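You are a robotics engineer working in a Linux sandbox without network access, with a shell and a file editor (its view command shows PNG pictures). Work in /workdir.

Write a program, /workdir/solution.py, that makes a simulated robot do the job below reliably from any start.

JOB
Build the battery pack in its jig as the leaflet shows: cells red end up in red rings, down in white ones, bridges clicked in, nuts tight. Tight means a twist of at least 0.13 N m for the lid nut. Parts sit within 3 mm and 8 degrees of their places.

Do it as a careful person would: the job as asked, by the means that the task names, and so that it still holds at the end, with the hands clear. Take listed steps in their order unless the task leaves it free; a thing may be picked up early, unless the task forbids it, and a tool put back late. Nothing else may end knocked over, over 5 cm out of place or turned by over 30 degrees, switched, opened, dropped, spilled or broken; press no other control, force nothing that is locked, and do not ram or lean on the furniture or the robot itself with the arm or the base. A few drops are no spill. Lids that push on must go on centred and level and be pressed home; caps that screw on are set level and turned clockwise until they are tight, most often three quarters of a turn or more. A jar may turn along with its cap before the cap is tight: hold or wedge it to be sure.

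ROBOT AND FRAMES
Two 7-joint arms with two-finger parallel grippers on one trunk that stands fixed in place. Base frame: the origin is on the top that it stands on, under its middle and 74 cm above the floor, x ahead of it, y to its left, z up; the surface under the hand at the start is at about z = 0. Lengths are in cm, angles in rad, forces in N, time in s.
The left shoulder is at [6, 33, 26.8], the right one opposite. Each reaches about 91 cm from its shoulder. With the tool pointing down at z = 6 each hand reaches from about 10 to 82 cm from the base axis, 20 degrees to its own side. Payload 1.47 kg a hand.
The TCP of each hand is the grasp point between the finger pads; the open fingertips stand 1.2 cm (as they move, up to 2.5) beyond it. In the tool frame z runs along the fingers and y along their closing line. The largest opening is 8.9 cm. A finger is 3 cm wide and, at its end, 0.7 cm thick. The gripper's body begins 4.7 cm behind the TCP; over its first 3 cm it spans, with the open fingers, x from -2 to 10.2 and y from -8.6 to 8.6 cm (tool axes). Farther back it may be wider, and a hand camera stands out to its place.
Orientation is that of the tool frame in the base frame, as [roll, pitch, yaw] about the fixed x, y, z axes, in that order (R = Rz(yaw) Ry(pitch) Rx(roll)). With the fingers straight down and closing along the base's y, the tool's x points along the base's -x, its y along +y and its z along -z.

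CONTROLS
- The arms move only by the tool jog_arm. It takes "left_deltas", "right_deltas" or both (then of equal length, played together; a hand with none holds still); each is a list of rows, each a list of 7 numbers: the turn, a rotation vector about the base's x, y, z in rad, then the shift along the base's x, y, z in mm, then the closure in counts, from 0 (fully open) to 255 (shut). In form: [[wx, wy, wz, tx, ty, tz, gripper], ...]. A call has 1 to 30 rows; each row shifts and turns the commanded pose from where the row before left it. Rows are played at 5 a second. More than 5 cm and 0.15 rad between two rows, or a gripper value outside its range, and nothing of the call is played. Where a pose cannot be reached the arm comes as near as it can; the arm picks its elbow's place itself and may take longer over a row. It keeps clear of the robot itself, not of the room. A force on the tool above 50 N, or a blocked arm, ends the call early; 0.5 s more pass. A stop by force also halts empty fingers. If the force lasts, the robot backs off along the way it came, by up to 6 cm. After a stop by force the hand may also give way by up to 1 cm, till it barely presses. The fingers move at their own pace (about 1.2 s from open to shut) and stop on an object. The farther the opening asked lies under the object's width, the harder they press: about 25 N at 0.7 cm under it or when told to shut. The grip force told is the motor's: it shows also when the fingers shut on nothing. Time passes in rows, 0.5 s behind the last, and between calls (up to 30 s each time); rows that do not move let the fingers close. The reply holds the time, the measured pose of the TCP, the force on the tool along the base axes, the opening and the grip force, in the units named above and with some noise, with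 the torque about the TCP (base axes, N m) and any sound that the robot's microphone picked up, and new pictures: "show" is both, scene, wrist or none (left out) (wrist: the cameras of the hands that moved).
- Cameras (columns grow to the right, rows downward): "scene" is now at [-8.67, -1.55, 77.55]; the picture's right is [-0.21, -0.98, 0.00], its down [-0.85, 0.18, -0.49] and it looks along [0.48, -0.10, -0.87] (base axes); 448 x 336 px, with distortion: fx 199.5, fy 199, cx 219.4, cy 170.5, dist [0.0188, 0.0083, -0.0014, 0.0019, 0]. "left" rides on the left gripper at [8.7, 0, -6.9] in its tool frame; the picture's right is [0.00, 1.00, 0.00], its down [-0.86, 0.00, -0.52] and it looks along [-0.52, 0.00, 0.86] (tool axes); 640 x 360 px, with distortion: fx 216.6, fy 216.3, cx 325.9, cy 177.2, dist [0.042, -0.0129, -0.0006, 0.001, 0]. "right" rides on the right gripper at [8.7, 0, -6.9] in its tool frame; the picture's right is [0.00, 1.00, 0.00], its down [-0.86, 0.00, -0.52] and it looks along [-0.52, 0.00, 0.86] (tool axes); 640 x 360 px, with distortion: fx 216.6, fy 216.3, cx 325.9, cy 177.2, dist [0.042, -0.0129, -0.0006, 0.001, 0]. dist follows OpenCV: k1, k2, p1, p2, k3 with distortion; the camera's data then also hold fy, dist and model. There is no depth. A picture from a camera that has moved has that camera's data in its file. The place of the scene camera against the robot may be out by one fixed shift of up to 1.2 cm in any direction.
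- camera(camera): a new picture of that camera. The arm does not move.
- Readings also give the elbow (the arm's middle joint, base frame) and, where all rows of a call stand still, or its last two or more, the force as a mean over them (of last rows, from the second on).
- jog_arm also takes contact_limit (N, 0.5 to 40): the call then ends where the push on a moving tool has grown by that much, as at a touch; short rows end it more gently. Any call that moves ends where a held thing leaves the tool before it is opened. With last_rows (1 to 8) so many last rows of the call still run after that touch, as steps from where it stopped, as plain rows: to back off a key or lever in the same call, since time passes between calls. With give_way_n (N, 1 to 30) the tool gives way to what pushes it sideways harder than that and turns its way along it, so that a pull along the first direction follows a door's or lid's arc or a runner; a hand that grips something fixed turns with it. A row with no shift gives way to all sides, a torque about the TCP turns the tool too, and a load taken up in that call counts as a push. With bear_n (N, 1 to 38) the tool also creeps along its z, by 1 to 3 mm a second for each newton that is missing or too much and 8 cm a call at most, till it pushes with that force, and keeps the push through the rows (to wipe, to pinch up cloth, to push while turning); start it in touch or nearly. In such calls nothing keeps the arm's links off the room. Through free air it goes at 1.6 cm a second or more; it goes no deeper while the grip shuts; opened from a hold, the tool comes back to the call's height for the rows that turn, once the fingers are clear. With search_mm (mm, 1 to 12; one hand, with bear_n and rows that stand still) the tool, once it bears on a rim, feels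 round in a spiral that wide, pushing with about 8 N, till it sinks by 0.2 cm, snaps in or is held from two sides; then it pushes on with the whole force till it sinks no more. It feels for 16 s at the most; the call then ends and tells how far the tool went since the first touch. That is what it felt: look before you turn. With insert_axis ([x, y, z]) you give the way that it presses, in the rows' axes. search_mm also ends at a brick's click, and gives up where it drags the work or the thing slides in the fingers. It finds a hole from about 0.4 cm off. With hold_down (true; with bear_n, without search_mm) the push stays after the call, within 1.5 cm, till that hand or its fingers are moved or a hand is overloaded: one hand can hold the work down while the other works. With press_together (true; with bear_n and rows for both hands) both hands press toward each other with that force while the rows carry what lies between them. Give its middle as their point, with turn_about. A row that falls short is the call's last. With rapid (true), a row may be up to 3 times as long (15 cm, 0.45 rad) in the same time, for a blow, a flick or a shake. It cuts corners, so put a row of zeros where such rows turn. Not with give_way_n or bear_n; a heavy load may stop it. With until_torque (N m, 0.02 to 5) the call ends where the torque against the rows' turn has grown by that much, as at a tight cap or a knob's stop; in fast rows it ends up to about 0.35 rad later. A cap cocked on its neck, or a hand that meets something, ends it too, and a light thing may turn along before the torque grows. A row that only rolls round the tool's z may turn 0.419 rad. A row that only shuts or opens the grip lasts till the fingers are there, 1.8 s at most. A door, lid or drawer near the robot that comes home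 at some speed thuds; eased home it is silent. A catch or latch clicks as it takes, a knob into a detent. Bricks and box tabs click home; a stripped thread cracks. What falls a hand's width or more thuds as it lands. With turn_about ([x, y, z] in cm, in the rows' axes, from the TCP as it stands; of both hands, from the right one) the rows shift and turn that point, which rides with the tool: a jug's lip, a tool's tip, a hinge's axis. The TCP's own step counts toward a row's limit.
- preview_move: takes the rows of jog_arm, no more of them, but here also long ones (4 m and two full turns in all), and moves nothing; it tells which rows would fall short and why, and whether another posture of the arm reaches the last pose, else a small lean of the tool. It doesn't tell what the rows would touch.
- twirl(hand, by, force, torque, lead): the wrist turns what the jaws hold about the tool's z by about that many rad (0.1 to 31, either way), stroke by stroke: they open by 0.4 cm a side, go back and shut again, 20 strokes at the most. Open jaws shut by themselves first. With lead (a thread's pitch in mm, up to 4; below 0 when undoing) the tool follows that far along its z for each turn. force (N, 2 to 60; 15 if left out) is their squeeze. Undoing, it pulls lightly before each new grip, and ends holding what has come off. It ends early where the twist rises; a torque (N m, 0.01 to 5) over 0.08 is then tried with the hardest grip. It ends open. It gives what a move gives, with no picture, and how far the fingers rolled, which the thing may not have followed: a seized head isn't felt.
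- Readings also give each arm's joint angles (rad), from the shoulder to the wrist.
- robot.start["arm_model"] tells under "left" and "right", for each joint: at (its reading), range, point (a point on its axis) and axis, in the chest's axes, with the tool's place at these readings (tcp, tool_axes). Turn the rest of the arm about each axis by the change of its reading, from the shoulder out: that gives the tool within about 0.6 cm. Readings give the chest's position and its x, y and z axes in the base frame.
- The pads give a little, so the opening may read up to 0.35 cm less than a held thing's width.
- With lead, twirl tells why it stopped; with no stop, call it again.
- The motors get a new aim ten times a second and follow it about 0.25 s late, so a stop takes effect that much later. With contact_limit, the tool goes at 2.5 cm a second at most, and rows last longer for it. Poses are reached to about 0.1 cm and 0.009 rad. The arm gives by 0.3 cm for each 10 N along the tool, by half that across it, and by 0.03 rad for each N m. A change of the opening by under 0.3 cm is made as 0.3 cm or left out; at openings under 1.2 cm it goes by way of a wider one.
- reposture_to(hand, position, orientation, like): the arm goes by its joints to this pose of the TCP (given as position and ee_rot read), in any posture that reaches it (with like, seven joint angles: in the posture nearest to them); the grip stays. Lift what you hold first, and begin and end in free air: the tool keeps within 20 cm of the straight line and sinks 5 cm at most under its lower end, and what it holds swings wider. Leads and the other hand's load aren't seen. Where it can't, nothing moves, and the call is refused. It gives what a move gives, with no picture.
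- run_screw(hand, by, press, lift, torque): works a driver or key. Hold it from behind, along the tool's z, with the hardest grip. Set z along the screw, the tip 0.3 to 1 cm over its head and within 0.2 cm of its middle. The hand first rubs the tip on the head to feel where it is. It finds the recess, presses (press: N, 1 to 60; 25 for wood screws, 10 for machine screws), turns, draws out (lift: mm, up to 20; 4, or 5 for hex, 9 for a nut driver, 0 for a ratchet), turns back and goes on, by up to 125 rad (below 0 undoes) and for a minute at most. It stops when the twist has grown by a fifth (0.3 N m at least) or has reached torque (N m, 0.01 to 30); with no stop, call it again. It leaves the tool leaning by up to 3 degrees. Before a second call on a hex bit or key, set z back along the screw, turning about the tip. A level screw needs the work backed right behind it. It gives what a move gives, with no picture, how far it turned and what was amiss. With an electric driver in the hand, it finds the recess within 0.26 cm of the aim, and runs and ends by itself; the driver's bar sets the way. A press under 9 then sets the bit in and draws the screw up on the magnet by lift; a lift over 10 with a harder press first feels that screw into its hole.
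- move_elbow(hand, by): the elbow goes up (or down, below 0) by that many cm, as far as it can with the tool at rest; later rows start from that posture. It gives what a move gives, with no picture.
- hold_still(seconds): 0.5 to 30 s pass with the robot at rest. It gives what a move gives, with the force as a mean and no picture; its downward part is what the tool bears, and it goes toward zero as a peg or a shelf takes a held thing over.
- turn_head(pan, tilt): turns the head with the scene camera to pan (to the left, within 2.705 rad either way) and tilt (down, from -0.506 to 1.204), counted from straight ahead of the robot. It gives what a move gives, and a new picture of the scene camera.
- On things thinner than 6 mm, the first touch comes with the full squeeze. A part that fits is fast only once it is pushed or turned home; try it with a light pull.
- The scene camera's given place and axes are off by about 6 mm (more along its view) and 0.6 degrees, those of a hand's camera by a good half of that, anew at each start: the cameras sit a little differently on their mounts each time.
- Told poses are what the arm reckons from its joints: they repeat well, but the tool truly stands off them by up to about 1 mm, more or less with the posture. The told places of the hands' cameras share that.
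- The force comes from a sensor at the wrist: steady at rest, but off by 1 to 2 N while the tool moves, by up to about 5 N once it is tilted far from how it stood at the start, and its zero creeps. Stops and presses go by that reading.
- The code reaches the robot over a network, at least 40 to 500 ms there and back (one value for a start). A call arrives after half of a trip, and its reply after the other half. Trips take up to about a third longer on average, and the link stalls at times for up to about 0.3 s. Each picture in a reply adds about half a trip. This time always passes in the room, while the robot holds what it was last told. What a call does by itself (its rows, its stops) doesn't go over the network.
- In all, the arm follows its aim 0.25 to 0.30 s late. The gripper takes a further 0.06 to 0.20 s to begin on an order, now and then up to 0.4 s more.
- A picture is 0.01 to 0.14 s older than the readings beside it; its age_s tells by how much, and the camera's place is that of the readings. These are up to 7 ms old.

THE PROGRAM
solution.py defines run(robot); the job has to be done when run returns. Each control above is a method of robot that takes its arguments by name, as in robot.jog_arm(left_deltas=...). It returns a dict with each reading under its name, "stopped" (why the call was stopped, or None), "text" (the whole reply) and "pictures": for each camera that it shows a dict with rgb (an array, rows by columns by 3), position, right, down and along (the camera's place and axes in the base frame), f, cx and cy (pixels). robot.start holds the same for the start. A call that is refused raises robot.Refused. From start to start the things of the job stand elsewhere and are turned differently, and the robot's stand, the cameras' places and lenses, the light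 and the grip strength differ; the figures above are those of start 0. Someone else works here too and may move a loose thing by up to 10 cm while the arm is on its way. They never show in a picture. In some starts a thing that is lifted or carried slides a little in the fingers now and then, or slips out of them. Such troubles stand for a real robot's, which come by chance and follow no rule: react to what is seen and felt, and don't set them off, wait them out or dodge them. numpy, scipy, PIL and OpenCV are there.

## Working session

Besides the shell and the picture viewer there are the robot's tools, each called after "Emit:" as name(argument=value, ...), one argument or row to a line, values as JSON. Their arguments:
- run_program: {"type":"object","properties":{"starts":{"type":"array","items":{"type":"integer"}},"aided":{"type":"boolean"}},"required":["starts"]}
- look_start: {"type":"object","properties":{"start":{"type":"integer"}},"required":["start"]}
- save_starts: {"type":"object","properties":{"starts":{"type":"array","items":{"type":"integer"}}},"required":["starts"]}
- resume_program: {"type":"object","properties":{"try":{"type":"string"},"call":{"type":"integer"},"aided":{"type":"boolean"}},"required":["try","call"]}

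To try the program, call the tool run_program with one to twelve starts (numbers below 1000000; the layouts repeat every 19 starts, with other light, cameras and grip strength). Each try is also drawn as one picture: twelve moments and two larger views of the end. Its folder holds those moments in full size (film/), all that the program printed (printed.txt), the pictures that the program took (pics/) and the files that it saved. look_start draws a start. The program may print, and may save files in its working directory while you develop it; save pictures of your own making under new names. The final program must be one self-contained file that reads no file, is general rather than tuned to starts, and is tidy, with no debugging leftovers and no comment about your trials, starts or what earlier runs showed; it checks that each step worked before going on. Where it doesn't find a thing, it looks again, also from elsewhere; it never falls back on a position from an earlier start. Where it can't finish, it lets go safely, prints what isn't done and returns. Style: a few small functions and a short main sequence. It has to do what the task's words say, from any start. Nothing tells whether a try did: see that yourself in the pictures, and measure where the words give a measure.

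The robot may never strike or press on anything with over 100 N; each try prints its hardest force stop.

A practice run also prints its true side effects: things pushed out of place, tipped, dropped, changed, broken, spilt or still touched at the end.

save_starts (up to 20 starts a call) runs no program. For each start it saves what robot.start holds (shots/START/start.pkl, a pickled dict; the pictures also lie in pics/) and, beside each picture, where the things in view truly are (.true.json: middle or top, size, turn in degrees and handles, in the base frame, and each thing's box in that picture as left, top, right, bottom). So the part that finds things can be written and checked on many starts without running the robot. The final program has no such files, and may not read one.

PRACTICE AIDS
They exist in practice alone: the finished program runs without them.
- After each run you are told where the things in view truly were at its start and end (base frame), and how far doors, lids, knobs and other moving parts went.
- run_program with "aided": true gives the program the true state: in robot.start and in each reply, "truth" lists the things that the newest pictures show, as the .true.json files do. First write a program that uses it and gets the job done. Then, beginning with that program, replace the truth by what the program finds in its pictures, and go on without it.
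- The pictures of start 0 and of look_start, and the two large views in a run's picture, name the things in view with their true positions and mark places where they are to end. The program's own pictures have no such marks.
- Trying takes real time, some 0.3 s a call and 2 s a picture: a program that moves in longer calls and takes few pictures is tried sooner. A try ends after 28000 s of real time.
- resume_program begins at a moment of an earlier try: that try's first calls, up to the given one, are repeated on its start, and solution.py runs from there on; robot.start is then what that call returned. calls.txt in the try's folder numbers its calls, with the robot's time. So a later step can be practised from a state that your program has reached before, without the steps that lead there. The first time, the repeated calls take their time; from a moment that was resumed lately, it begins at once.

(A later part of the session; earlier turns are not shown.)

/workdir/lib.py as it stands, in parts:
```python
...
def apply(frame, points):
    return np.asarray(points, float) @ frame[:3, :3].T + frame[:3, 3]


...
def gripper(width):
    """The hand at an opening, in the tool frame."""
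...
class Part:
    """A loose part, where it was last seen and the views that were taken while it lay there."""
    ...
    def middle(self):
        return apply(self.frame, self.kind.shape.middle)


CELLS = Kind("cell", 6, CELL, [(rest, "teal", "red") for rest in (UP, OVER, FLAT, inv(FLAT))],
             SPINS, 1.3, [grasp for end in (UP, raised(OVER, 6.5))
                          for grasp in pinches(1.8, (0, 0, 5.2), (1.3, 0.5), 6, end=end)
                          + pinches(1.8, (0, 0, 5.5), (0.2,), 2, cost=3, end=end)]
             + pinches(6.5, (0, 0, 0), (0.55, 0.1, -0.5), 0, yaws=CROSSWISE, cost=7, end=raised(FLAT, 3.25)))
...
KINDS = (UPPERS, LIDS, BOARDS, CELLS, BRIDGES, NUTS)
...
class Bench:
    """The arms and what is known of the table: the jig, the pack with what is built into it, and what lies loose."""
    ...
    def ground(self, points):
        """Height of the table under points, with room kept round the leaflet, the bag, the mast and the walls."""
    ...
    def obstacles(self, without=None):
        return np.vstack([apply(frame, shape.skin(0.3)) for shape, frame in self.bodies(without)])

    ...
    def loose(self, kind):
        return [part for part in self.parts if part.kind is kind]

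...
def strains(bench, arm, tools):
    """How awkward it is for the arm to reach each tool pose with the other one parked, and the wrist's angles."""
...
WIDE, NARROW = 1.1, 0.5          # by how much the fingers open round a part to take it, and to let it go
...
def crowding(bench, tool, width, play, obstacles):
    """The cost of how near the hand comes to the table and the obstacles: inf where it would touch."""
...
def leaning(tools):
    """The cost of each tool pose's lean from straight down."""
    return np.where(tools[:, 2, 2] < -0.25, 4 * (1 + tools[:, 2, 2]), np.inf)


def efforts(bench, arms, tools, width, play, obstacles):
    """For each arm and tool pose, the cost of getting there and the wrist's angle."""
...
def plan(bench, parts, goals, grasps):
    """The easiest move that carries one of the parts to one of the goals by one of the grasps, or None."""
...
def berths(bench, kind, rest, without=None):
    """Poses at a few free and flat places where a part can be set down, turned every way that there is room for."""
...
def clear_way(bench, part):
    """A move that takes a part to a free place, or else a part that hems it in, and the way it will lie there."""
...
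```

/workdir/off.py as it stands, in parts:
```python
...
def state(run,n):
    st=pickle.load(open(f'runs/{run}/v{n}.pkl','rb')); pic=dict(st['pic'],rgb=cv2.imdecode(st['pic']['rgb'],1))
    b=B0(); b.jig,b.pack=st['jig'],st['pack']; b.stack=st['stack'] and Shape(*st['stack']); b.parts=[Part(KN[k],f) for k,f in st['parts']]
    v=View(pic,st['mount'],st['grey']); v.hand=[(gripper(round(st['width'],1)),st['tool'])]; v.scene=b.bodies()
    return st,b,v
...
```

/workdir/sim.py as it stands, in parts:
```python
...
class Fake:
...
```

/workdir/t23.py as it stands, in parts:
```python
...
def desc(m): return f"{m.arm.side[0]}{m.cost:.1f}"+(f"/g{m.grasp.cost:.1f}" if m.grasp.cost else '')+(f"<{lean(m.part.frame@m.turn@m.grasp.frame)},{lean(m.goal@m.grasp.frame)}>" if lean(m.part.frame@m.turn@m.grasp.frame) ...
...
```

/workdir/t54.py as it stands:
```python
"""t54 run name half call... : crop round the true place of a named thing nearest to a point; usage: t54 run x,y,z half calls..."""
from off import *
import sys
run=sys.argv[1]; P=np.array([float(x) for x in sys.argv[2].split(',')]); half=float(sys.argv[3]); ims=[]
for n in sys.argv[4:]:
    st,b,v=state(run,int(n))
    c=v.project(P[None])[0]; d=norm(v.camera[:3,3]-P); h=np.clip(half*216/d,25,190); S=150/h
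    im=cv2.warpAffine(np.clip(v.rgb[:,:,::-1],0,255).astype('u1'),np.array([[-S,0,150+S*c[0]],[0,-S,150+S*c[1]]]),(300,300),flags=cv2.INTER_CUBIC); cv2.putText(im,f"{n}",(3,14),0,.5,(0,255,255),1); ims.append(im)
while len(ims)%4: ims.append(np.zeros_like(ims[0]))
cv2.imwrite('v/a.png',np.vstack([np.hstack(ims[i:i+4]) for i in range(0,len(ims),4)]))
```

```bash
cd /workdir; cat src/20_things.py | head -70; sed -n 1,205p src/10_geometry.py
```

```text
# ---------------------------------------------------------------- the things of the job

GREY = 138.0                     # how bright the jig's plate is in a usual picture
COLOURS = dict(                  # of faces that look up, against the plate's grey
    orange=(1.57, 0.85, 0.39), blue=(0.46, 0.73, 1.17), brass=(1.3, 1.06, 0.62), teal=(0.48, 0.95, 0.91),
    red=(1.3, 0.54, 0.52), dark=(0.42, 0.41, 0.42), white=(1.46, 1.39, 1.3), yellow=(1.36, 1.1, 0.33),
    board=(0.29, 0.51, 0.75), mat=(0.62, 0.83, 1.07), plate=(1, 1, 1),
    **dict.fromkeys(("metal", "steel", "unknown"), (np.nan,) * 3))

PLATE = 0.8                      # top of the jig's plate
ROD_TOP, RING_TOP = 10.7, 1.68   # in the pack's frame: x along the pack, z up from the plate
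POCKET_FLOOR = 0.4
ENDS = (-5.22, 5.22)
POCKETS = [(x, y) for y in (-1.75, 1.75) for x in (-2.6, 0.0, 2.6)]
CUPS = [(x, y) for y in (-6.2, -0.7) for x in (-12.5, -17.0, -21.5)]


def lower_holder(ring_colours):
    rings = [(disc(colour, 1.26, 1.53, RING_TOP, *pocket), disc("dark", 0.96, RING_TOP, RING_TOP + 0.002, *pocket))
             for pocket, colour in zip(POCKETS, ring_colours)]
    return Shape(block("dark", 4.16, 3.03, 0, 1.53), block("dark", 6.24, 1.22, 0, 1.53),
                 *(disc("unknown", 0.2, 1.53, ROD_TOP, x) for x in ENDS), *itertools.chain(*rings))


PLATE_TOP = block("unknown", 29.93, 11.92, -0.01, 0, corner=0.8)
STANDS = [block("unknown", 0.4, 1.7, 0, 1.0, x, 0.8) for x in (13.2, 20.8)]
JIG = Shape(block("unknown", 6.65, 3.45, 0, 1.0), *(disc("unknown", 1.35, 0, 1.4, *cup) for cup in CUPS), *STANDS)
CELL = Shape(disc("teal", 0.9, 0, 5.35), disc("red", 0.9, 5.35, 6.43), disc("unknown", 0.43, 6.43, 6.5),
             disc("unknown", 0.8, -0.002, 0))
UPPER = Shape(block("dark", 4.1, 3.0, 0, 1.4), block("dark", 6.2, 1.2, 0, 1.4),
              *(disc("dark", 0.77, 1.4, 2.5, x) for x in ENDS),
              *(disc("unknown", 0.24, 2.5, 2.502, x) for x in ENDS),
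              *(disc("unknown", 0.37, 1.4, 1.402, *pocket) for pocket in POCKETS),
              *(disc("unknown", 1.0, -0.002, 0, *pocket) for pocket in POCKETS))
BRIDGE = Shape(block("orange", 2.48, 0.7, 0.58, 1.4, corner=0.2), block("metal", 2.48, 0.7, 0.578, 0.58, corner=0.2),
               block("metal", 2.38, 0.6, 0.4, 0.578, corner=0.3),
               *(disc("steel", 0.38, 0, 0.4, x) for x in (-1.75, 1.75)), spacing=0.2)
BOARD = Shape(block("board", 6.1, 2.0, 0, 0.18, corner=0.3), block("yellow", 1.08, 0.69, 0.18, 2.2, x=1.2, corner=0.15),
              *(disc("unknown", 0.25, z, z + 0.002, x) for x in ENDS for z in (-0.002, 0.18)))
LID = Shape(block("white", 6.33, 2.81, 0.15, 1.4, corner=0.6),
            block("yellow", 1.74, 1.26, 1.4, 1.402, x=-2.0), block("unknown", 1.1, 0.78, 1.4, 1.402, x=1.22, corner=0.2),
            *(disc("unknown", 0.25, 1.4, 1.402, x) for x in ENDS), *(disc("white", 0.6, 0, 0.15, x) for x in ENDS))
NUT = Shape(disc("blue", 1.08, 0.45, 1.29), disc("metal", 0.7, 0, 0.45), disc("brass", 0.7, -0.002, 0),
            disc("unknown", 0.23, 1.29, 1.292), disc("unknown", 0.3, -0.004, -0.002), spacing=0.15)


def tip_reach(width):
    """How far the fingertips stand beyond the TCP at an opening."""
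    return np.sqrt(5.5 ** 2 - (width / 2 - 0.85) ** 2) - 2.96


@functools.cache
def gripper(width):
    """The hand at an opening, in the tool frame."""
    tip, gap = tip_reach(width), width / 2
    fingers = [part for side in (-1, 1) for part in (
        block("dark", 1.5, 0.35, tip - 4.2, tip, y=side * (gap + 0.35)),
        block("dark", 0.95, 0.62, tip - 4.6, tip - 1.0, y=side * (gap + 0.62)),
        block("dark", 1.4, 1.0, tip - 6.0, tip - 4.0, y=side * (gap + 1.1)),
        block("dark", 1.2, 2.2, -8.5, tip - 5.6, y=side * (gap * 0.7 + 3.6)))]
    return Shape(*fingers, block("white", 3.0, 5.5, -10, -4.7, corner=1), block("white", 4.2, 5.5, -28, -9, corner=3),
                 block("dark", 1.5, 2.0, -13.2, -8.3, x=-4.6), block("dark", 3.0, 1.5, -12, -7.5, x=5.5),
                 block("dark", 1.5, 2.6, -10, -5.5, x=8.8))
"""Builds the battery pack: cells, upper holder, bridges, board, lid and nuts.

Lengths are in cm, angles in rad, forces in N. A pose is a 4 x 4 matrix.
"""
import collections
import contextlib
import functools
import itertools

import cv2
import numpy as np
from scipy.spatial import cKDTree
from scipy.spatial.transform import Rotation

# ---------------------------------------------------------------- geometry

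X, Y, Z = np.eye(3)
DOWN = np.diag([-1.0, 1.0, -1.0])


def rot(vector):
    return cv2.Rodrigues(np.asarray(vector, float))[0]


def rotvec(matrix):
    return Rotation.from_matrix(matrix).as_rotvec()


def pose(turn=np.eye(3), place=(0, 0, 0)):
    result = np.eye(4)
    result[:3, :3], result[:3, 3] = turn, place
    return result


def shift(vector):
    return pose(place=vector)


def inv(frame):
    return pose(frame[:3, :3].T, -frame[:3, :3].T @ frame[:3, 3])


def apply(frame, points):
    return np.asarray(points, float) @ frame[:3, :3].T + frame[:3, 3]


def spin(yaw):
    return pose(rot(Z * yaw))


def raised(frame, height):
    return shift(Z * height) @ frame


def offset(a, b):
    """How far two poses lie apart, and by what angle."""
    return norm((a - b)[:3, 3]), norm(rotvec(a[:3, :3] @ b[:3, :3].T))


def near(a, b, distance, turn):
    return bool(np.less(offset(a, b), (distance, turn)).all())


def nudged(frame, step, pivot):
    """The frame turned by step[3:] about the pivot and shifted by step[:3]."""
    turn = rot(step[3:])
    return pose(turn, pivot - turn @ pivot + step[:3]) @ frame


def dot(a, b):
    return np.einsum("...i,...i", a, b)


def norm(vectors):
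    return np.sqrt(dot(vectors, vectors))


def unit(vectors):
    return vectors / np.maximum(norm(vectors), 1e-9)[..., None]


def angle(a, b):
    return float(np.arccos(np.clip(unit(a) @ unit(b), -1, 1)))


def heading(vector):
    return float(np.arctan2(vector[1], vector[0]))


def circle(count):
    angles = np.arange(count) * 2 * np.pi / count
    return np.c_[np.cos(angles), np.sin(angles), np.zeros(count)]


def block(colour, half_x, half_y, low, high, x=0.0, y=0.0, corner=0.0):
    return colour, x, y, half_x, half_y, corner, low, high


def disc(colour, radius, low, high, x=0.0, y=0.0):
    return block(colour, radius, radius, low, high, x, y, radius)


def beyond_outline(x, y, half_x, half_y, corner):
    """How far points lie outside a rounded rectangle round the origin."""
    x, y = abs(x) - half_x + corner, abs(y) - half_y + corner
    return np.hypot(np.maximum(x, 0), np.maximum(y, 0)) + np.minimum(np.maximum(x, y), 0) - corner


def outline(x, y, half_x, half_y, corner, spacing):
    """Points round a rounded rectangle, and the tangents there."""
    inner = np.array([half_x - corner, half_y - corner, 0])
    count = 4 * max(3 if inner.max() < 0.01 else 1, round(corner * np.pi / 2 / spacing))
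    normals = circle(count) @ rot(Z * np.pi / count).T
    points = [np.sign(normals) * inner + corner * normals] if corner else []
    tangents = [np.cross(Z, normals)] if corner else []
    for normal in np.round(circle(4)):
        along = np.cross(Z, normal)
        half = abs(along @ inner)
        steps = max(0, round(2 * half / spacing))
        stops = ((np.arange(steps) + 0.5) / max(steps, 1) * 2 - 1) * half
        points.append(normal * (abs(normal @ inner) + corner) + np.outer(stops, along))
        tangents.append(np.tile(along, (steps, 1)))
    return np.vstack(points) + [x, y, 0], np.vstack(tangents)


class Shape:
    """A body made of upright prisms, each of one colour."""

    FACES = np.vstack([circle(16), Z, -Z])

    def __init__(self, *solids, spacing=0.25, ground="unknown"):
        self.solids, self.spacing = solids, spacing
        self.colours = np.array([solid[0] for solid in solids] + [ground])
        self.dims = np.array([solid[1:] for solid in solids], float)
        x, y, half_x, half_y, corner, low, high = self.dims.T
        self.middles = np.c_[x, y, (low + high) / 2]
        self.halves = np.c_[half_x, half_y, (high - low) / 2]
        self.offsets = self.middles @ self.FACES.T + self.halves @ abs(self.FACES).T
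        self.offsets -= np.outer(corner, abs(self.FACES).sum(1) - 1)
        self.low = (self.middles - self.halves).min(0)
        self.high = (self.middles + self.halves).max(0)
        self.middle = (self.low + self.high) / 2
        self.corners = np.vstack([self.middles + self.halves * signs for signs in itertools.product((-1, 1), repeat=3)])
        self.radius = norm(self.high - self.middle)
        self.outlines = [outline(*dims[:5], spacing * max(1, dims[2] / 12)) for dims in self.dims]

    def cast(self, eye, rays):
        """Distance, solid and face where each ray first meets the body, from 2 cm on (inf, -1 for a miss)."""
        sight = self.middles - eye
        ray, solid = np.nonzero(dot(sight, sight) - (rays @ sight.T) ** 2 < dot(self.halves, self.halves))
        slope = (rays @ self.FACES.T + 1e-9).astype("f4")[ray]
        reach = (self.offsets - self.FACES @ eye).astype("f4")[solid] / slope
        entries = np.where(slope < 0, reach, -np.inf)
        entry = entries.max(1)
        hits = np.flatnonzero((entry > 2) & (entry < np.where(slope > 0, reach, np.inf).min(1)))
        hits = hits[np.argsort(-entry[hits], kind="stable")]
        distances, (solids, faces) = np.full(len(rays), np.inf), np.full((2, len(rays)), -1)
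        distances[ray[hits]], solids[ray[hits]], faces[ray[hits]] = entry[hits], solid[hits], entries[hits].argmax(1)
        return distances, solids, faces

    def rims(self, eye):
        """Points, tangents and solids of the lines that each solid turns to the eye."""
        found = []
        for index, (dims, (points, tangents)) in enumerate(zip(self.dims, self.outlines)):
            low, high = dims[5:]
            facing = dot(tangents[:, 1::-1] * [1, -1], (eye - points)[:, :2]) > 0
            levels = [(high, facing | (eye[2] > high)), (low, facing | (eye[2] < low))][:1 + (high - low > 0.03)]
            lines = [(points[seen] + Z * level, tangents[seen]) for level, seen in levels]
            heights = np.arange(low + self.spacing / 2, high, self.spacing)
            if len(heights) and facing.any():
                around = np.sign(RIM) * (self.halves[index] - dims[4]) + dims[4] * RIM + [*dims[:2], 0]
                sight = around[:, 0] - eye[0] + 1j * (around[:, 1] - eye[1])
                bearing = np.angle(sight * np.conj(sight.mean()))
                for point in around[[bearing.argmin(), bearing.argmax()]]:
                    lines.append((point + np.outer(heights, Z), np.tile(Z, (len(heights), 1))))
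            found += [(points, tangents, np.full(len(points), index)) for points, tangents in lines]
        return [np.concatenate(column) for column in zip(*found)]

    def distance(self, points):
        """How far the nearest of the points stays from the body; below zero if it is inside."""
        x, y, z = points.T.astype("f4")[:, None] - self.middles.T.astype("f4")[..., None]
        half_x, half_y, half_z, corner = np.c_[self.halves, self.dims[:, 4]].T.astype("f4")[..., None]
        return float(np.maximum(beyond_outline(x, y, half_x, half_y, corner), abs(z) - half_z).min(initial=9.0))

    def placed(self, frame):
        """The solids as they stand at a pose that is square to the axes."""
        middles, halves = apply(frame, self.middles), self.halves @ abs(frame[:3, :3]).T
        corners = self.dims[:, 4] * abs(frame[2, 2])
        return [block(colour, half_x, half_y, z - half_z, z + half_z, x, y, corner) for colour, corner, (x, y, z),
                (half_x, half_y, half_z) in zip(self.colours, corners, middles, halves)]

    @functools.cache
    def skin(self, spacing):
        """Points spread over the body's surface."""
        found = []
        for x, y, half_x, half_y, corner, low, high in self.dims[self.halves[:, 2] > 0.015]:
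            ring = outline(x, y, half_x, half_y, corner, spacing)[0]
            found += [ring + Z * level for level in np.linspace(low, high, int((high - low) / spacing) + 2)]
            for scale in np.arange(0, 1, spacing / min(half_x, half_y)):
                found += [(ring - [x, y, 0]) * scale + [x, y, level] for level in (low, high)]
        points = np.vstack(found)
        return points[np.unique(np.round(points / spacing * 1.5), axis=0, return_index=True)[1]]


RIM = circle(96) @ rot(Z * np.pi / 96).T
```

```bash
cd /workdir; cat off.py; cat t57.py; cat src/dev.py; cat build.sh
```

```text
from lib import *
import pickle
np.set_printoptions(precision=3,suppress=True,linewidth=200)
def draw(items,out,cols=4,sc=3,half=70):
    """items: list of (view,[(shape,frame)],label)"""
    ims=[]
    for view,bodies,label in items:
        c=view.project(apply(bodies[0][1],bodies[0][0].middle)); 
        cs=view.project(apply(bodies[0][1],list(itertools.product(*zip(bodies[0][0].low,bodies[0][0].high)))))
        h=float(np.clip(abs(cs-c).max()*1.15,22,170)); S=half*sc/h
        M=np.array([[-S,0,half*sc+S*c[0]],[0,-S,half*sc+S*c[1]]])
        im=cv2.warpAffine(np.clip(view.rgb[:,:,::-1],0,255).astype('u1'),M,(2*half*sc,2*half*sc),flags=cv2.INTER_CUBIC)
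        for shape,frame in bodies:
            for p in visible_edges(shape,view,frame)[1]:
                q=M@np.r_[p,1]; cv2.circle(im,(int(q[0]*16),int(q[1]*16)),12,(0,255,0),-1,cv2.LINE_AA,4)
        cv2.putText(im,str(label),(3,14),0,.5,(0,255,255),1); ims.append(im)
    while len(ims)%cols: ims.append(np.zeros_like(ims[0]))
    cv2.imwrite(out,np.vstack([np.hstack(ims[i:i+cols]) for i in range(0,len(ims),cols)]))
def load(run): return pickle.load(open(f'runs/{run}/shots.pkl','rb'))
def grey_of(view,L):
    g=np.mgrid[-11:11.1:1,-29:29.1:1].reshape(2,-1).T; P=np.c_[g+L,np.full(len(g),.8)]; ok=view.sees(P)
    view.grey=np.ones(3)
    view.grey=np.median(view.colour_at(view.project(P[ok])),0) if ok.sum()>30 else np.full(3,138.)
def tool_of(shot,side=None):
    side=side or shot['cam']; st=shot['st']
    return pose(Rotation.from_euler('xyz',st[side+'_ee_rot']).as_matrix(),st[side+'_position'])
def mkview(shot,x,L):
    v=View(shot["pic"],pose(rot(x[3:6]),x[:3]),np.full(3,138.)); v.hand=[(gripper(shot['st'][shot['cam']+'_gripper_width']),tool_of(shot))]; grey_of(v,L); return v
def dims_report(shape,obs,reach=2):
    """obs: list of (views,frame). Jointly re-fit poses and per-solid dims (linear), print corrections."""
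    nS=len(shape.solids); rows=[];rhs=[];w=[];col={}
    for k,(views,frame) in enumerate(obs):
        for v in views:
            P,found,n,merit=matches(shape,v,frame,reach)
            if not len(P): continue
            eye=apply(inv(frame),v.camera[:3,3]); AP,AT,own=shape.rims(eye)
            j=[int(np.argmin(norm(AP-p))) for p in P]; own=own[j]; T=AT[j]
            px=v.project(apply(frame,P)); J=np.stack([((v.project(apply(frame,P+1e-3*e))-px)*n).sum(1)/1e-3 for e in np.eye(3)],1)
            for p,t,o,Jr,r,m in zip(P,T,own,J,((found-px)*n).sum(1),merit):
                a=np.zeros(nS*6+6*len(obs)); d=shape.dims[o]; s=np.sign(p[:2]-d[:2]); rad=d[4]==d[2]==d[3]
                a[o*6:o*6+2]=Jr[:2]
                if rad: a[o*6+2]=Jr[:2]@unit(p[:2]-d[:2])
                else: a[o*6+2:o*6+4]=Jr[:2]*s
                if abs(t[2])<.5: a[o*6+(5 if abs(p[2]-d[6])<1e-6 else 4)]=Jr[2]
                a[nS*6+6*k:nS*6+6*k+6]=np.r_[Jr,np.cross(p,Jr)]
                rows.append(a);rhs.append(r);w.append(m)
            for cs,sg in zip(visible_edges(shape,v,frame)[3:],(-1,1)):
                c=v.colour_at(found+sg*2.2*n)
                for name in set(cs): col.setdefault(name,[]).append(c[cs==name])
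    A=np.array(rows);b=np.array(rhs);w=np.array(w);x=np.zeros(A.shape[1]); pr=np.r_[np.tile([.1,.1,.3,.3,.3,.3],nS),np.tile([.3,.3,.02,.003,.003,.02],len(obs))]
    for sc in (1,.7,.5,.5):
        ww=w/(1+((A@x-b)/sc)**2)**2; H=A.T@(ww[:,None]*A)+np.diag(pr**-2.)*.1; x=np.linalg.solve(H,A.T@(ww*b))
    sd=np.sqrt(np.diag(np.linalg.inv(H))*.1)
    for o,s in enumerate(shape.solids):
        d=shape.dims[o][[0,1,2,3,5,6]]+x[o*6:o*6+6]
        print('  ',s[0].ljust(7),' '.join(f'{v:6.2f}' if e<.06 else '   -  ' for v,e in zip(d,sd[o*6:o*6+6])))
    print('   rms',np.median(abs(A@x-b)).round(2),{str(k):np.median(np.vstack(c),0).round(2).tolist() for k,c in col.items() if k!='unknown'})
def draw_matches(items,out,cols=4,S0=300,reach=2):
    ims=[]
    for view,shape,frame,label in items:
        c=view.project(apply(frame,shape.middle)); cs=view.project(apply(frame,list(itertools.product(*zip(shape.low,shape.high)))))
        h=float(np.clip(abs(cs-c).max()*1.1,15,200)); S=S0/2/h; M=np.array([[-S,0,S0/2+S*c[0]],[0,-S,S0/2+S*c[1]]])
        im=cv2.warpAffine(np.clip(view.rgb[:,:,::-1],0,255).astype('u1'),M,(S0,S0),flags=cv2.INTER_CUBIC)
        P,found,n,merit=matches(shape,view,frame,reach)
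        for p,f,m in zip(view.project(apply(frame,P)),found,merit):
            q,r=(M@np.r_[p,1]*16).astype(int),(M@np.r_[f,1]*16).astype(int); k=min(m/.3,1); col=(0,int(255*k),int(255*(1-k)))
            cv2.line(im,tuple(q),tuple(r),col,1,cv2.LINE_AA,4); cv2.circle(im,tuple(q),20,col,-1,cv2.LINE_AA,4)
        cv2.putText(im,str(label),(3,14),0,.5,(0,255,255),1); ims.append(im)
    while len(ims)%cols: ims.append(np.zeros_like(ims[0]))
    cv2.imwrite(out,np.vstack([np.hstack(ims[i:i+cols]) for i in range(0,len(ims),cols)]))
KN={k.name:k for k in KINDS}
NAMES = {CELLS: 'pack cell', UPPERS: 'upper cell holder', BRIDGES: 'contact bridge', BOARDS: 'protection board', LIDS: 'pack lid', NUTS: 'lid nut'}
class B0(Bench):
    def __init__(s): s.built=[]; s.lost=[]
def state(run,n):
    st=pickle.load(open(f'runs/{run}/v{n}.pkl','rb')); pic=dict(st['pic'],rgb=cv2.imdecode(st['pic']['rgb'],1))
    b=B0(); b.jig,b.pack=st['jig'],st['pack']; b.stack=st['stack'] and Shape(*st['stack']); b.parts=[Part(KN[k],f) for k,f in st['parts']]
    v=View(pic,st['mount'],st['grey']); v.hand=[(gripper(round(st['width'],1)),st['tool'])]; v.scene=b.bodies()
    return st,b,v
def nearest_part(b,st): return min(b.parts,key=lambda p:norm((p.middle-st['tool'][:3,3])[:2]))
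def true_of(st,kind,frame):
    m=apply(frame,kind.shape.middle); T=[t for t in st['truth'] or [] if t['name']==NAMES[kind]]
    return min(T,key=lambda t:norm(m-t['centre'])) if T else None
def matches(shape,v,frame,reach):
    P,n,o,m=match_edges(shape,v,frame,reach); k=(m*np.exp(-.5*(o/reach)**2)).argmax(1); r=np.arange(len(P))
    return P,v.project(apply(frame,P))+o[r,k][:,None]*n,n,m[r,k]
"""replay the recorded chaos cases: spot + planning"""
from off import *
from t23 import Fake,desc
import lib,time,os
def full(run,calls,kind,near_xy):
    calls=[c for c in calls if os.path.exists(f'runs/{run}/v{c}.pkl')]
    S=[state(run,n) for n in calls]; st,b0,_=S[-1]; views=[s[2] for s in S]
    b=Bench(Fake(int(run.split('start')[1])%19)); b.jig,b.pack,b.stack=b0.jig,b0.pack,b0.stack
    b.parts=[p for p in b0.parts if not(p.kind is kind and norm(p.middle[:2]-near_xy)<4)]
    for k in KINDS: b.built+=[k]*(k.count-len(b.loose(k))-(k is kind))
    b.lost=[Part(kind,shift((0,0,30)))]; old=list(b.parts); t=time.time(); spot(b,views); new=[p for p in b.parts if p not in old]
    print(run,calls,f'{time.time()-t:.1f}s',[(p.middle,round(np.degrees(angle(p.frame[:3,2],Z))),true_of(st,kind,p.frame)['centre']) for p in new])
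    if not new: return
    p=new[0]; rest=kind.rests[0]; t=time.time()
    m=plan(b,[p],berths(b,kind,rest,p),kind.grasps); print('  direct',m and desc(m))
    m,g=plan_handover(b,p,rest); print('  handover',m and desc(m))
    try: m,r=clear_way(b,p); print('  clear',m.part.kind.name,desc(m),m.grasp.width,f'{time.time()-t:.1f}s')
    except Trouble as e: print('  ',e)
full('022_start1050',[197,199,201,203],LIDS,(24.6,-9.3))
full('022_start1051',[87,89,91,93],CELLS,(28,6.8))
full('022_start1046',[81,82,84,86],CELLS,(25,-16))
full('022_start1056',[92,94,96,98],CELLS,(28.4,3.5))
full('022_start1058',[236,237,238,240],LIDS,(29.2,-21.2))


import pickle, time, traceback
np.set_printoptions(precision=2, suppress=True, linewidth=200)
DEV = dict(bench=None, n=0, skip_nuts=SKIP)
def log(*a):
    b = DEV['bench']
    with open('log.txt', 'a') as f: print(f"{b.arms[0].readings['clock']:6.1f} #{DEV['n']}", *a, file=f)
NAMES = {CELLS: 'pack cell', UPPERS: 'upper cell holder', BRIDGES: 'contact bridge', BOARDS: 'protection board', LIDS: 'pack lid', NUTS: 'lid nut'}
def vs_truth(kind, frame):
    m = apply(frame, kind.shape.middle); T = DEV['bench'].arms[0].readings.get('truth') or []
    T = [t for t in T if t['name'] == NAMES[kind]]; s = f"{kind.name} {m} t{np.degrees(angle(frame[:3,2],Z)):.0f} y{np.degrees(heading(frame[:3,0])):.1f}"
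    if T:
        t = min(T, key=lambda t: norm(m - t['centre'])); s += f" err {m - t['centre']} t{t['tilt']} y{t['yaw']}"
    return s
def wrap(name, after=None, before=None):
    f = globals()[name]
    def g(*a, **k):
        pre = before(*a, **k) if before else None
        try: r = f(*a, **k)
        except Trouble as e:
            log(name, 'TROUBLE', e); raise
        if after: after(r, pre, *a, **k)
        return r
    globals()[name] = g
_call = Arm.call
def call(self, control, **k):
    DEV['n'] += 1; r = _call(self, control, **k); h = [l for l in r['text'].splitlines() if l.startswith('heard') or 'since the first' in l]
    with open('replies.txt', 'a') as f: print(f"#{DEV['n']}", self.side, control, {a: (len(b) if 'deltas' in a else b) for a, b in k.items()}, r['text'], file=f)
    if r.get('stopped') or h or control in ('reposture_to', 'twirl'):
        h += [l for l in r['text'].splitlines() if 'rolled' in l]
        log('   ', self.side, control, {a: b for a, b in k.items() if a in ('contact_limit', 'bear_n', 'search_mm')}, str(r.get('stopped'))[:70], *h, self.tool[:3, 3], 'F', self.read('ft_force'), 'w', self.width)
    return r
Arm.call = call
_init = Bench.__init__
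def init(self, robot): _init(self, robot); DEV['bench'] = self
Bench.__init__ = init
def keep(view, _, bench, arm):
    st = dict(pic=arm.readings['pictures'][arm.side], mount=arm.mount, grey=view.grey, tool=arm.tool, width=arm.width, side=arm.side, jig=bench.jig, pack=bench.pack,
              stack=bench.stack and bench.stack.solids, parts=[(p.kind.name, p.frame) for p in bench.parts], load=arm.load and (arm.load.kind.name, arm.load.frame), truth=arm.readings.get('truth'))
    st['pic'] = dict(st['pic'], rgb=cv2.imencode('.jpg', st['pic']['rgb'], [1, 97, cv2.IMWRITE_JPEG_SAMPLING_FACTOR, cv2.IMWRITE_JPEG_SAMPLING_FACTOR_444])[1])
    pickle.dump(st, open(f"v{DEV['n']}.pkl", 'wb'))
wrap('picture', keep)
_fit, _col = fit, colouring
def fit(*a, **k):
    r = _fit(*a, **k); DEV['sup'] = DEV.get('sup', [])[-3:] + [round(r[1], 2)]; return r
def colouring(*a, **k):
    DEV['col'] = _col(*a, **k); return DEV['col']
def lean(T): return round(np.degrees(angle(T[:3, 2], -Z)))
def desc(m): return m and f"{m.arm.side} cost {m.cost:.1f} g{m.grasp.cost:.1f} w{m.grasp.width} lean {lean(m.part.frame@m.turn@m.grasp.frame)},{lean(m.goal@m.grasp.frame)} yaw {np.degrees(heading((m.part.frame@m.turn@m.grasp.frame)[:3,0])):.0f},{np.degrees(heading((m.goal@m.grasp.frame)[:3,0])):.0f} from {m.part.middle}"
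wrap('calibrate', lambda r, _, b, arm, v: log('calibrate', arm.side, r, b.pack[:2, 3], f'{np.degrees(heading(b.pack[:3,0])):.2f}', arm.mount[:3, 3], np.degrees(rotvec(arm.mount[:3, :3]))))
wrap('spot', lambda r, old, b, v: [log('spot', len(v), 'missing', [k.name for k in KINDS if b.missing(k)])] + [log('   new', vs_truth(p.kind, p.frame).split(' err')[0]) for p in b.parts if p not in old], lambda b, v: list(b.parts))
wrap('plan', lambda r, *a: log('plan', desc(r)))
wrap('plan_handover', lambda r, *a: log('plan_handover', desc(r[0])))
wrap('refresh', lambda r, old, b, arm, p: log('refresh', r, np.round(offset(old, p.frame), 2), DEV['sup'], vs_truth(p.kind, p.frame)), lambda b, arm, p: p.frame)
wrap('grip', lambda r, _, arm, *a: log('grip', arm.width))
wrap('inspect', lambda r, old, b, arm: log('inspect', (arm.load.frame - old)[:3, 3], np.degrees(rotvec(arm.load.frame[:3, :3] @ old[:3, :3].T)), DEV['sup'], vs_truth(arm.load.kind, arm.held)), lambda b, arm: arm.load.frame)
wrap('line_up', lambda r, old, b, arm, seat: log('line_up pack', b.pack[:2, 3], f'{np.degrees(heading(b.pack[:3,0])):.2f}', DEV['sup'][-1], 'resid', (arm.held - b.pack @ seat)[:2, 3]), lambda b, arm, seat: b.pack)
wrap('lower', lambda r, *a: log(f'lower {r:.2f}'))
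wrap('seated', lambda r, _, b, v, kind, seat: log('SEATED', r, DEV['sup'][-1], round(DEV['col'], 2), vs_truth(kind, b.pack @ seat)))
for name in ('set_down', 'hand_over', 'recover', 'search', 'press_in', 'tighten', 'regain', 'try_nut'): wrap(name, before=lambda *a, name=name: log(name))
wrap('attempt'); wrap('travel')
if DEV['skip_nuts']:
    _seats = seats
    def seats(c): return _seats(c)[:-2]
_run = run
def run(robot):
    t0 = time.time()
    try: _run(robot)
    except Exception: log(traceback.format_exc()); print(traceback.format_exc()[-600:])
    print('real', round(time.time() - t0), 'built', len(DEV['bench'].built))
wrap('load_borne', lambda r, *a: log(f'borne {r:.2f}'))
wrap('press_in', lambda r, *a: log('press_in', r))
wrap('lead_in', lambda r, _, b, arm, seat, *a, **k: log('lead_in', r, f'{above_seat(b, arm, seat):.2f}', arm.read('ft_force')))

import os, re, random
START = int(re.search(r'start(\d+)', os.getcwd())[1]) if 'start' in os.getcwd() else 0
if 1000 <= START < 4000:
    RNG = random.Random(START); _play = Arm.play; DEV['drop'] = None; DEV['dropped'] = -1
    def arm_drop(r, _, arm, kind, *a):
        n = len(DEV['bench'].built)
        chance = (0.12 if kind is CELLS else 0.35 if kind is BRIDGES else 0.8) if START < 2000 else 0.9 if START < 3000 else (0 if kind is CELLS else 0.5 if kind is BRIDGES else 0.9)
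        DEV['drop'] = (RNG.randint(2, 26) if START < 2000 else RNG.randint(4, 16)) if DEV['dropped'] != n and RNG.random() < chance else None
    wrap('grip', arm_drop)
    def play(self, steps, show='none', **o):
        steps = list(steps)
        if self.load and DEV['drop'] is not None and not self.other.load:
            if o: DEV['drop'] = None
            elif DEV['drop'] < len(steps):
                k, DEV['drop'], DEV['dropped'] = DEV['drop'], None, len(DEV['bench'].built)
                if k: _play(self, steps[:k])
                log('CHAOS drop', self.load.kind.name, apply(self.held, self.load.kind.shape.middle))
                self.aim_width(self.width + 0.6); _play(self, (steps[k:] + [np.zeros(6)] * 3)[:3]); self.aim_width(0); _play(self, [np.zeros(6)] * 2)
                return 'the held thing left the tool'
            else: DEV['drop'] -= len(steps)
        return _play(self, steps, show, **o)
    Arm.play = play
if 2000 <= START < 3000:
    _seats2 = seats
    def seats(c): return _seats2(c)[:6]
    def tighten(*a): return True
#!/bin/bash
cd /workdir
cat src/[0-9]*.py > lib.py
if [ "$1" = dev ]; then (cat lib.py; sed "s/skip_nuts=SKIP/skip_nuts=${2:-0}/" src/dev.py) > solution.py; elif [ "$1" = final ]; then cp lib.py solution.py; fi
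python3 -m py_compile lib.py solution.py
```

```bash
cd /workdir; export OMP_NUM_THREADS=1; cat > t60.py <<'E'
from off import *
from t23 import Fake,desc
import time
run='024_start2007'
st,b0,v=state(run,249)
b=Bench(Fake(2007%19)); b.jig,b.pack,b.stack=b0.jig,b0.pack,b0.stack; b.parts=b0.parts
for k in KINDS: b.built+=[k]*(k.count-len(b.loose(k)))
p=[p for p in b.parts if p.kind is CELLS][0]
print(b.pack[:3,3],p.middle,p.frame[:3,2],[(q.kind.name,q.middle.round(0)) for q in b.parts])
rest=CELLS.rests[1]
m,r=clear_way(b,p); print(desc(m))
G=berths(b,CELLS,r,p); print(len(G))
for g in G:
    q=Part(CELLS,g); b.parts[b.parts.index(p)]=q; t=time.time()
    m=plan(b,[q],berths(b,CELLS,rest,q),CELLS.grasps); print(q.middle.round(1),g[:3,2].round(1),m and desc(m)[:50],round(time.time()-t,1))
    b.parts[b.parts.index(q)]=p
E
python3 t60.py
```

```text
[28.53 -9.46  0.8 ] [37.47 -6.53  1.69] [-0.5   0.87  0.  ] [('upper holder', array([37.,  9.,  2.])), ('lid', array([ 38., -35.,   2.])), ('board', array([ 29., -27.,   3.])), ('bridge', array([ 20., -37.,   2.])), ('bridge', array([ 20., -14.,   2.])), ('bridge', array([ 7., -8.,  1.])), ('nut', array([ 37., -26.,   1.])), ('nut', array([ 38., -20.,   1.])), ('cell', array([37., -7.,  2.]))]
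r5.0/g3.4
18
[29.8 23.4  0.9] [1. 0. 0.] None 0.6
[29.8 23.4  0.9] [0.9 0.5 0. ] None 0.7
[29.8 23.4  0.9] [-0.9  0.5  0. ] None 0.6
[29.8 23.4  0.9] [-1.  0.  0.] None 0.6
[29.8 23.4  0.9] [-0.9 -0.5  0. ] None 0.8
[29.8 23.4  0.9] [ 0.9 -0.5  0. ] None 0.4
[37.5 -6.5  1.7] [0.5 0.9 0. ] None 0.3
[37.5 -6.5  1.7] [0. 1. 0.] None 0.3
[37.5 -6.5  1.7] [-0.5  0.9  0. ] None 0.4
[37.5 -6.5  1.7] [-0.5 -0.9  0. ] None 0.4
[37.5 -6.5  1.7] [-0. -1.  0.] None 0.6
[37.5 -6.5  1.7] [ 0.5 -0.9  0. ] None 0.3
[20.8 23.4  0.9] [1. 0. 0.] None 0.4
[20.8 23.4  0.9] [0.9 0.5 0. ] None 0.3
[20.8 23.4  0.9] [-0.9  0.5  0. ] None 0.4
[20.8 23.4  0.9] [-1.  0.  0.] None 0.5
[20.8 23.4  0.9] [-0.9 -0.5  0. ] None 0.5
[20.8 23.4  0.9] [ 0.9 -0.5  0. ] None 0.3
```

```bash
cd /workdir; export OMP_NUM_THREADS=1; cat > t60.py <<'E'
from off import *
from t23 import Fake,desc
import time
run='024_start2007'
st,b0,v=state(run,249)
b=Bench(Fake(2007%19)); b.jig,b.pack,b.stack=b0.jig,b0.pack,b0.stack; b.parts=b0.parts
for k in KINDS: b.built+=[k]*(k.count-len(b.loose(k)))
p=[p for p in b.parts if p.kind is CELLS][0]
rest=CELLS.rests[1]
G=berths(b,CELLS,rest,p); print(len(G), np.unique(G[:,:3,3].round(1),axis=0))
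obs=b.obstacles(p)
for g in CELLS.grasps:
    starts,ends=p.frame@CELLS.turns@g.frame,G@g.frame
    if np.isinf(leaning(starts).min()+leaning(ends).min()): continue
    t=efforts(b,b.arms,starts,g.width,WIDE,obs)[0]; u=efforts(b,b.arms,ends,g.width,NARROW,obs)[0]
    if g.cost<3.5: print(round(g.cost,1),g.frame[:3,3].round(1),g.frame[:3,2].round(1),t.min(1).round(1),u.min(1).round(1))
E
python3 t60.py | head -70; python3 t54.py 024_start2007 30,-8,2 22 186 249; ls runs/024_start2007 | head -50 | tr '\n' ' '
```

```text
36 [[20.8 23.4  6.5]
 [29.8 23.4  6.5]
 [37.5 -3.5  7.3]]
0.3 [-0.3 -0.   0.1] [0.3 0.  1. ] [inf inf] [0.2 0.2]
0.3 [ 0.3 -0.   0.1] [-0.3  0.   1. ] [inf inf] [0.2 0.2]
0.5 [-0.6 -0.   0.2] [0.5 0.  0.9] [inf inf] [0.6 0.6]
0.5 [ 0.6 -0.   0.2] [-0.5  0.   0.9] [inf inf] [0.7 0.7]
0.8 [-0.9 -0.   0.4] [0.7 0.  0.7] [inf inf] [1.9 1.7]
0.8 [ 0.9 -0.   0.4] [-0.7  0.   0.7] [inf inf] [1.8 1.7]
1.0 [-1.1 -0.   0.7] [0.9 0.  0.5] [inf inf] [inf inf]
1.0 [ 1.1 -0.   0.7] [-0.9  0.   0.5] [inf inf] [6.  5.4]
1.3 [-1.2 -0.   1. ] [1.  0.  0.3] [inf inf] [inf inf]
1.3 [ 1.2 -0.   1. ] [-1.   0.   0.3] [inf inf] [inf inf]
2.1 [ 0.5 -0.  -0.1] [0.3 0.  1. ] [inf inf] [0.2 0.2]
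2.1 [-1.2 -0.   0.3] [0.3 0.  1. ] [inf inf] [0.2 0.2]
2.1 [ 1.2 -0.   0.3] [-0.3  0.   1. ] [inf inf] [0.2 0.2]
2.1 [-0.5 -0.  -0.1] [-0.3  0.   1. ] [inf inf] [0.2 0.2]
2.1 [-0.5 -0.  -0.7] [0.3 0.  1. ] [inf inf] [0.2 0.2]
2.1 [ 0.5 -0.  -0.7] [-0.3  0.   1. ] [inf inf] [0.2 0.2]
2.3 [ 0.2 -0.  -0.2] [0.5 0.  0.9] [inf inf] [0.6 0.6]
2.3 [-1.4 -0.   0.7] [0.5 0.  0.9] [inf inf] [0.6 0.6]
2.3 [ 1.4 -0.   0.7] [-0.5  0.   0.9] [inf inf] [0.7 0.7]
2.3 [-0.2 -0.  -0.2] [-0.5  0.   0.9] [inf inf] [0.7 0.7]
2.4 [-1.  -0.  -0.5] [0.5 0.  0.9] [inf inf] [0.6 0.6]
2.4 [ 1.  -0.  -0.5] [-0.5  0.   0.9] [inf inf] [0.6 0.6]
2.6 [-0.2 -0.  -0.2] [0.7 0.  0.7] [inf inf] [1.5 1.5]
2.6 [-1.5 -0.   1.1] [0.7 0.  0.7] [inf inf] [2.2 2. ]
2.6 [ 1.5 -0.   1.1] [-0.7  0.   0.7] [inf inf] [2.  1.9]
2.6 [ 0.2 -0.  -0.2] [-0.7  0.   0.7] [inf inf] [1.6 1.6]
2.6 [-1.4 -0.  -0.1] [0.7 0.  0.7] [inf inf] [1.5 1.5]
2.6 [ 1.4 -0.  -0.1] [-0.7  0.   0.7] [inf inf] [1.6 1.6]
2.8 [-0.6 -0.  -0.1] [0.9 0.  0.5] [inf inf] [5.8 4.6]
2.8 [-1.5 -0.   1.5] [0.9 0.  0.5] [inf inf] [inf inf]
2.8 [ 1.5 -0.   1.5] [-0.9  0.   0.5] [inf inf] [inf inf]
2.8 [ 0.6 -0.  -0.1] [-0.9  0.   0.5] [inf inf] [4.6 4.1]
2.9 [-1.8 -0.   0.3] [0.9 0.  0.5] [inf inf] [inf inf]
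2.9 [ 1.8 -0.   0.3] [-0.9  0.   0.5] [inf inf] [5.2 4.7]
3.1 [-1.  -0.   0.1] [1.  0.  0.3] [inf inf] [inf inf]
3.1 [-1.4 -0.   1.8] [1.  0.  0.3] [inf inf] [inf inf]
3.1 [ 1.4 -0.   1.8] [-1.   0.   0.3] [inf inf] [inf inf]
3.1 [ 1.  -0.   0.1] [-1.   0.   0.3] [inf inf] [inf inf]
3.2 [-2.  -0.   0.8] [1.  0.  0.3] [inf inf] [inf inf]
3.2 [ 2.  -0.   0.8] [-1.   0.   0.3] [inf inf] [inf inf]
3.3 [-0.6 -0.  -1.3] [0.3 0.  1. ] [inf inf] [0.1 0.1]
3.3 [ 0.6 -0.  -1.3] [-0.3  0.   1. ] [inf inf] [0.2 0.2]
calls.txt film film.png log.txt pics printed.txt replies.txt solution.py v103.pkl v105.pkl v107.pkl v109.pkl v110.pkl v112.pkl v113.pkl v118.pkl v12.pkl v123.pkl v124.pkl v125.pkl v13.pkl v135.pkl v137.pkl v139.pkl v142.pkl v143.pkl v144.pkl v145.pkl v153.pkl v158.pkl v164.pkl v167.pkl v180.pkl v182.pkl v184.pkl v186.pkl v187.pkl v195.pkl v204.pkl v212.pkl v222.pkl v231.pkl v24.pkl v240.pkl v249.pkl v258.pkl v26.pkl v267.pkl v276.pkl v28.pkl 
```

```bash
cd /workdir; export OMP_NUM_THREADS=1; cat > t60.py <<'E'
from off import *
from t23 import Fake,desc
import time
run='024_start2007'
st,b0,v=state(run,249)
b=Bench(Fake(2007%19)); b.jig,b.pack,b.stack=b0.jig,b0.pack,b0.stack; b.parts=b0.parts
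for k in KINDS: b.built+=[k]*(k.count-len(b.loose(k)))
p=[p for p in b.parts if p.kind is CELLS][0]
m,r=clear_way(b,p); print(r)
L=berths(b,CELLS,r,p)
obs=b.obstacles(p)
for fr in (L[0],L[3],L[7],L[10],p.frame):
  print(fr[:3,3],fr[:3,2])
  for g in CELLS.grasps:
    if g.frame[2,2]<0.4 or g.cost>1.1: continue
    starts=fr@CELLS.turns@g.frame
    if np.isinf(leaning(starts).min()): continue
    s=starts[starts[:,2,2].argmin()]
    pts=apply(s,gripper(g.width).corners)
    print('  ',round(g.cost,1),s[:3,3].round(1),s[:3,2].round(2),crowding(b,s,g.width,WIDE,obs),(pts[:,2]-b.ground(pts)).min().round(2),[strains(b,a,s[None])[0] for a in b.arms])
E
python3 t60.py | head -70
```

```text
[[ 0.    0.    1.   -2.67]
 [ 0.    1.    0.    0.  ]
 [-1.    0.    0.    0.89]
 [ 0.    0.    0.    1.  ]]
[26.58 23.43  0.89] [1. 0. 0.]
   0.3 [26.7 23.4  1.2] [ 0.97  0.   -0.26] inf -2.53 [array([inf]), array([inf])]
   0.3 [26.7 23.4  1.2] [ 0.97 -0.   -0.26] inf -7.31 [array([inf]), array([inf])]
   0.5 [26.8 23.4  1.5] [ 0.87  0.   -0.5 ] inf -1.05 [array([inf]), array([inf])]
   0.5 [26.8 23.4  1.5] [ 0.87 -0.   -0.5 ] inf -4.66 [array([inf]), array([inf])]
   0.8 [27.  23.4  1.8] [ 0.71  0.   -0.71] inf -1.09 [array([inf]), array([inf])]
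   0.8 [27.  23.4  1.8] [ 0.71 -0.   -0.71] inf -1.62 [array([inf]), array([inf])]
   1.0 [27.3 23.4  2. ] [ 0.5   0.   -0.87] inf -0.98 [array([inf]), array([inf])]
   1.0 [27.3 23.4  2. ] [ 0.5  -0.   -0.87] inf -0.98 [array([inf]), array([inf])]
[33.08 23.43  0.89] [-1.  0.  0.]
   0.3 [33.  23.4  1.2] [-0.97 -0.   -0.26] inf -21.15 [array([inf]), array([inf])]
   0.3 [33.  23.4  1.2] [-0.97  0.   -0.26] inf -21.15 [array([inf]), array([inf])]
   0.5 [32.9 23.4  1.5] [-0.87  0.   -0.5 ] inf -11.01 [array([inf]), array([inf])]
   0.5 [32.9 23.4  1.5] [-0.87  0.   -0.5 ] inf -11.01 [array([inf]), array([inf])]
   0.8 [32.7 23.4  1.8] [-0.71 -0.   -0.71] inf -1.09 [array([inf]), array([inf])]
   0.8 [32.7 23.4  1.8] [-0.71  0.   -0.71] inf -4.28 [array([inf]), array([inf])]
   1.0 [32.4 23.4  2. ] [-0.5   0.   -0.87] inf -0.98 [array([inf]), array([5.14])]
   1.0 [32.4 23.4  2. ] [-0.5   0.   -0.87] inf -0.98 [array([4.73]), array([5.12])]
[37.47 -9.78  1.69] [0. 1. 0.]
   0.3 [37.5 -9.7  2. ] [-0.    0.97 -0.26] inf -2.53 [array([inf]), array([inf])]
   0.3 [37.5 -9.7  2. ] [ 0.    0.97 -0.26] inf -7.31 [array([inf]), array([inf])]
   0.5 [37.5 -9.6  2.3] [-0.    0.87 -0.5 ] inf -1.05 [array([inf]), array([inf])]
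   0.5 [37.5 -9.6  2.3] [ 0.    0.87 -0.5 ] inf -4.66 [array([inf]), array([inf])]
   0.8 [37.5 -9.4  2.6] [-0.    0.71 -0.71] inf -1.09 [array([inf]), array([inf])]
   0.8 [37.5 -9.4  2.6] [ 0.    0.71 -0.71] inf -1.62 [array([inf]), array([inf])]
   1.0 [37.5 -9.1  2.8] [-0.    0.5  -0.87] inf -0.98 [array([2.94]), array([3.15])]
   1.0 [37.5 -9.1  2.8] [ 0.    0.5  -0.87] inf -0.98 [array([2.78]), array([3.15])]
[37.47 -3.28  1.69] [-0. -1.  0.]
   0.3 [37.5 -3.4  2. ] [-0.   -0.97 -0.26] inf -2.53 [array([inf]), array([inf])]
   0.3 [37.5 -3.4  2. ] [-0.   -0.97 -0.26] inf -7.31 [array([inf]), array([inf])]
   0.5 [37.5 -3.5  2.3] [-0.   -0.87 -0.5 ] inf -1.05 [array([inf]), array([inf])]
   0.5 [37.5 -3.5  2.3] [-0.   -0.87 -0.5 ] inf -4.66 [array([inf]), array([inf])]
   0.8 [37.5 -3.7  2.6] [-0.   -0.71 -0.71] inf -1.09 [array([inf]), array([inf])]
   0.8 [37.5 -3.7  2.6] [-0.   -0.71 -0.71] inf -1.62 [array([inf]), array([inf])]
   1.0 [37.5 -4.   2.8] [-0.   -0.5  -0.87] inf -0.98 [array([3.14]), array([2.93])]
   1.0 [37.5 -4.   2.8] [-0.   -0.5  -0.87] inf -0.98 [array([3.14]), array([2.79])]
[39.09 -9.35  1.69] [-0.5   0.87  0.  ]
   0.3 [39.  -9.3  2. ] [-0.48  0.84 -0.26] inf -15.5 [array([inf]), array([inf])]
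   0.3 [39.  -9.3  2. ] [-0.48  0.84 -0.26] inf -15.5 [array([inf]), array([inf])]
   0.5 [39.  -9.2  2.3] [-0.43  0.75 -0.5 ] inf -6.7 [array([inf]), array([inf])]
   0.5 [39.  -9.2  2.3] [-0.43  0.75 -0.5 ] inf -8.75 [array([inf]), array([inf])]
   0.8 [38.9 -9.   2.6] [-0.35  0.61 -0.71] inf -1.46 [array([inf]), array([inf])]
   0.8 [38.9 -9.   2.6] [-0.35  0.61 -0.71] inf -6.0 [array([inf]), array([inf])]
   1.0 [38.8 -8.8  2.8] [-0.25  0.43 -0.87] inf -0.98 [array([inf]), array([2.92])]
   1.0 [38.8 -8.8  2.8] [-0.25  0.43 -0.87] inf -2.97 [array([2.77]), array([2.91])]
```

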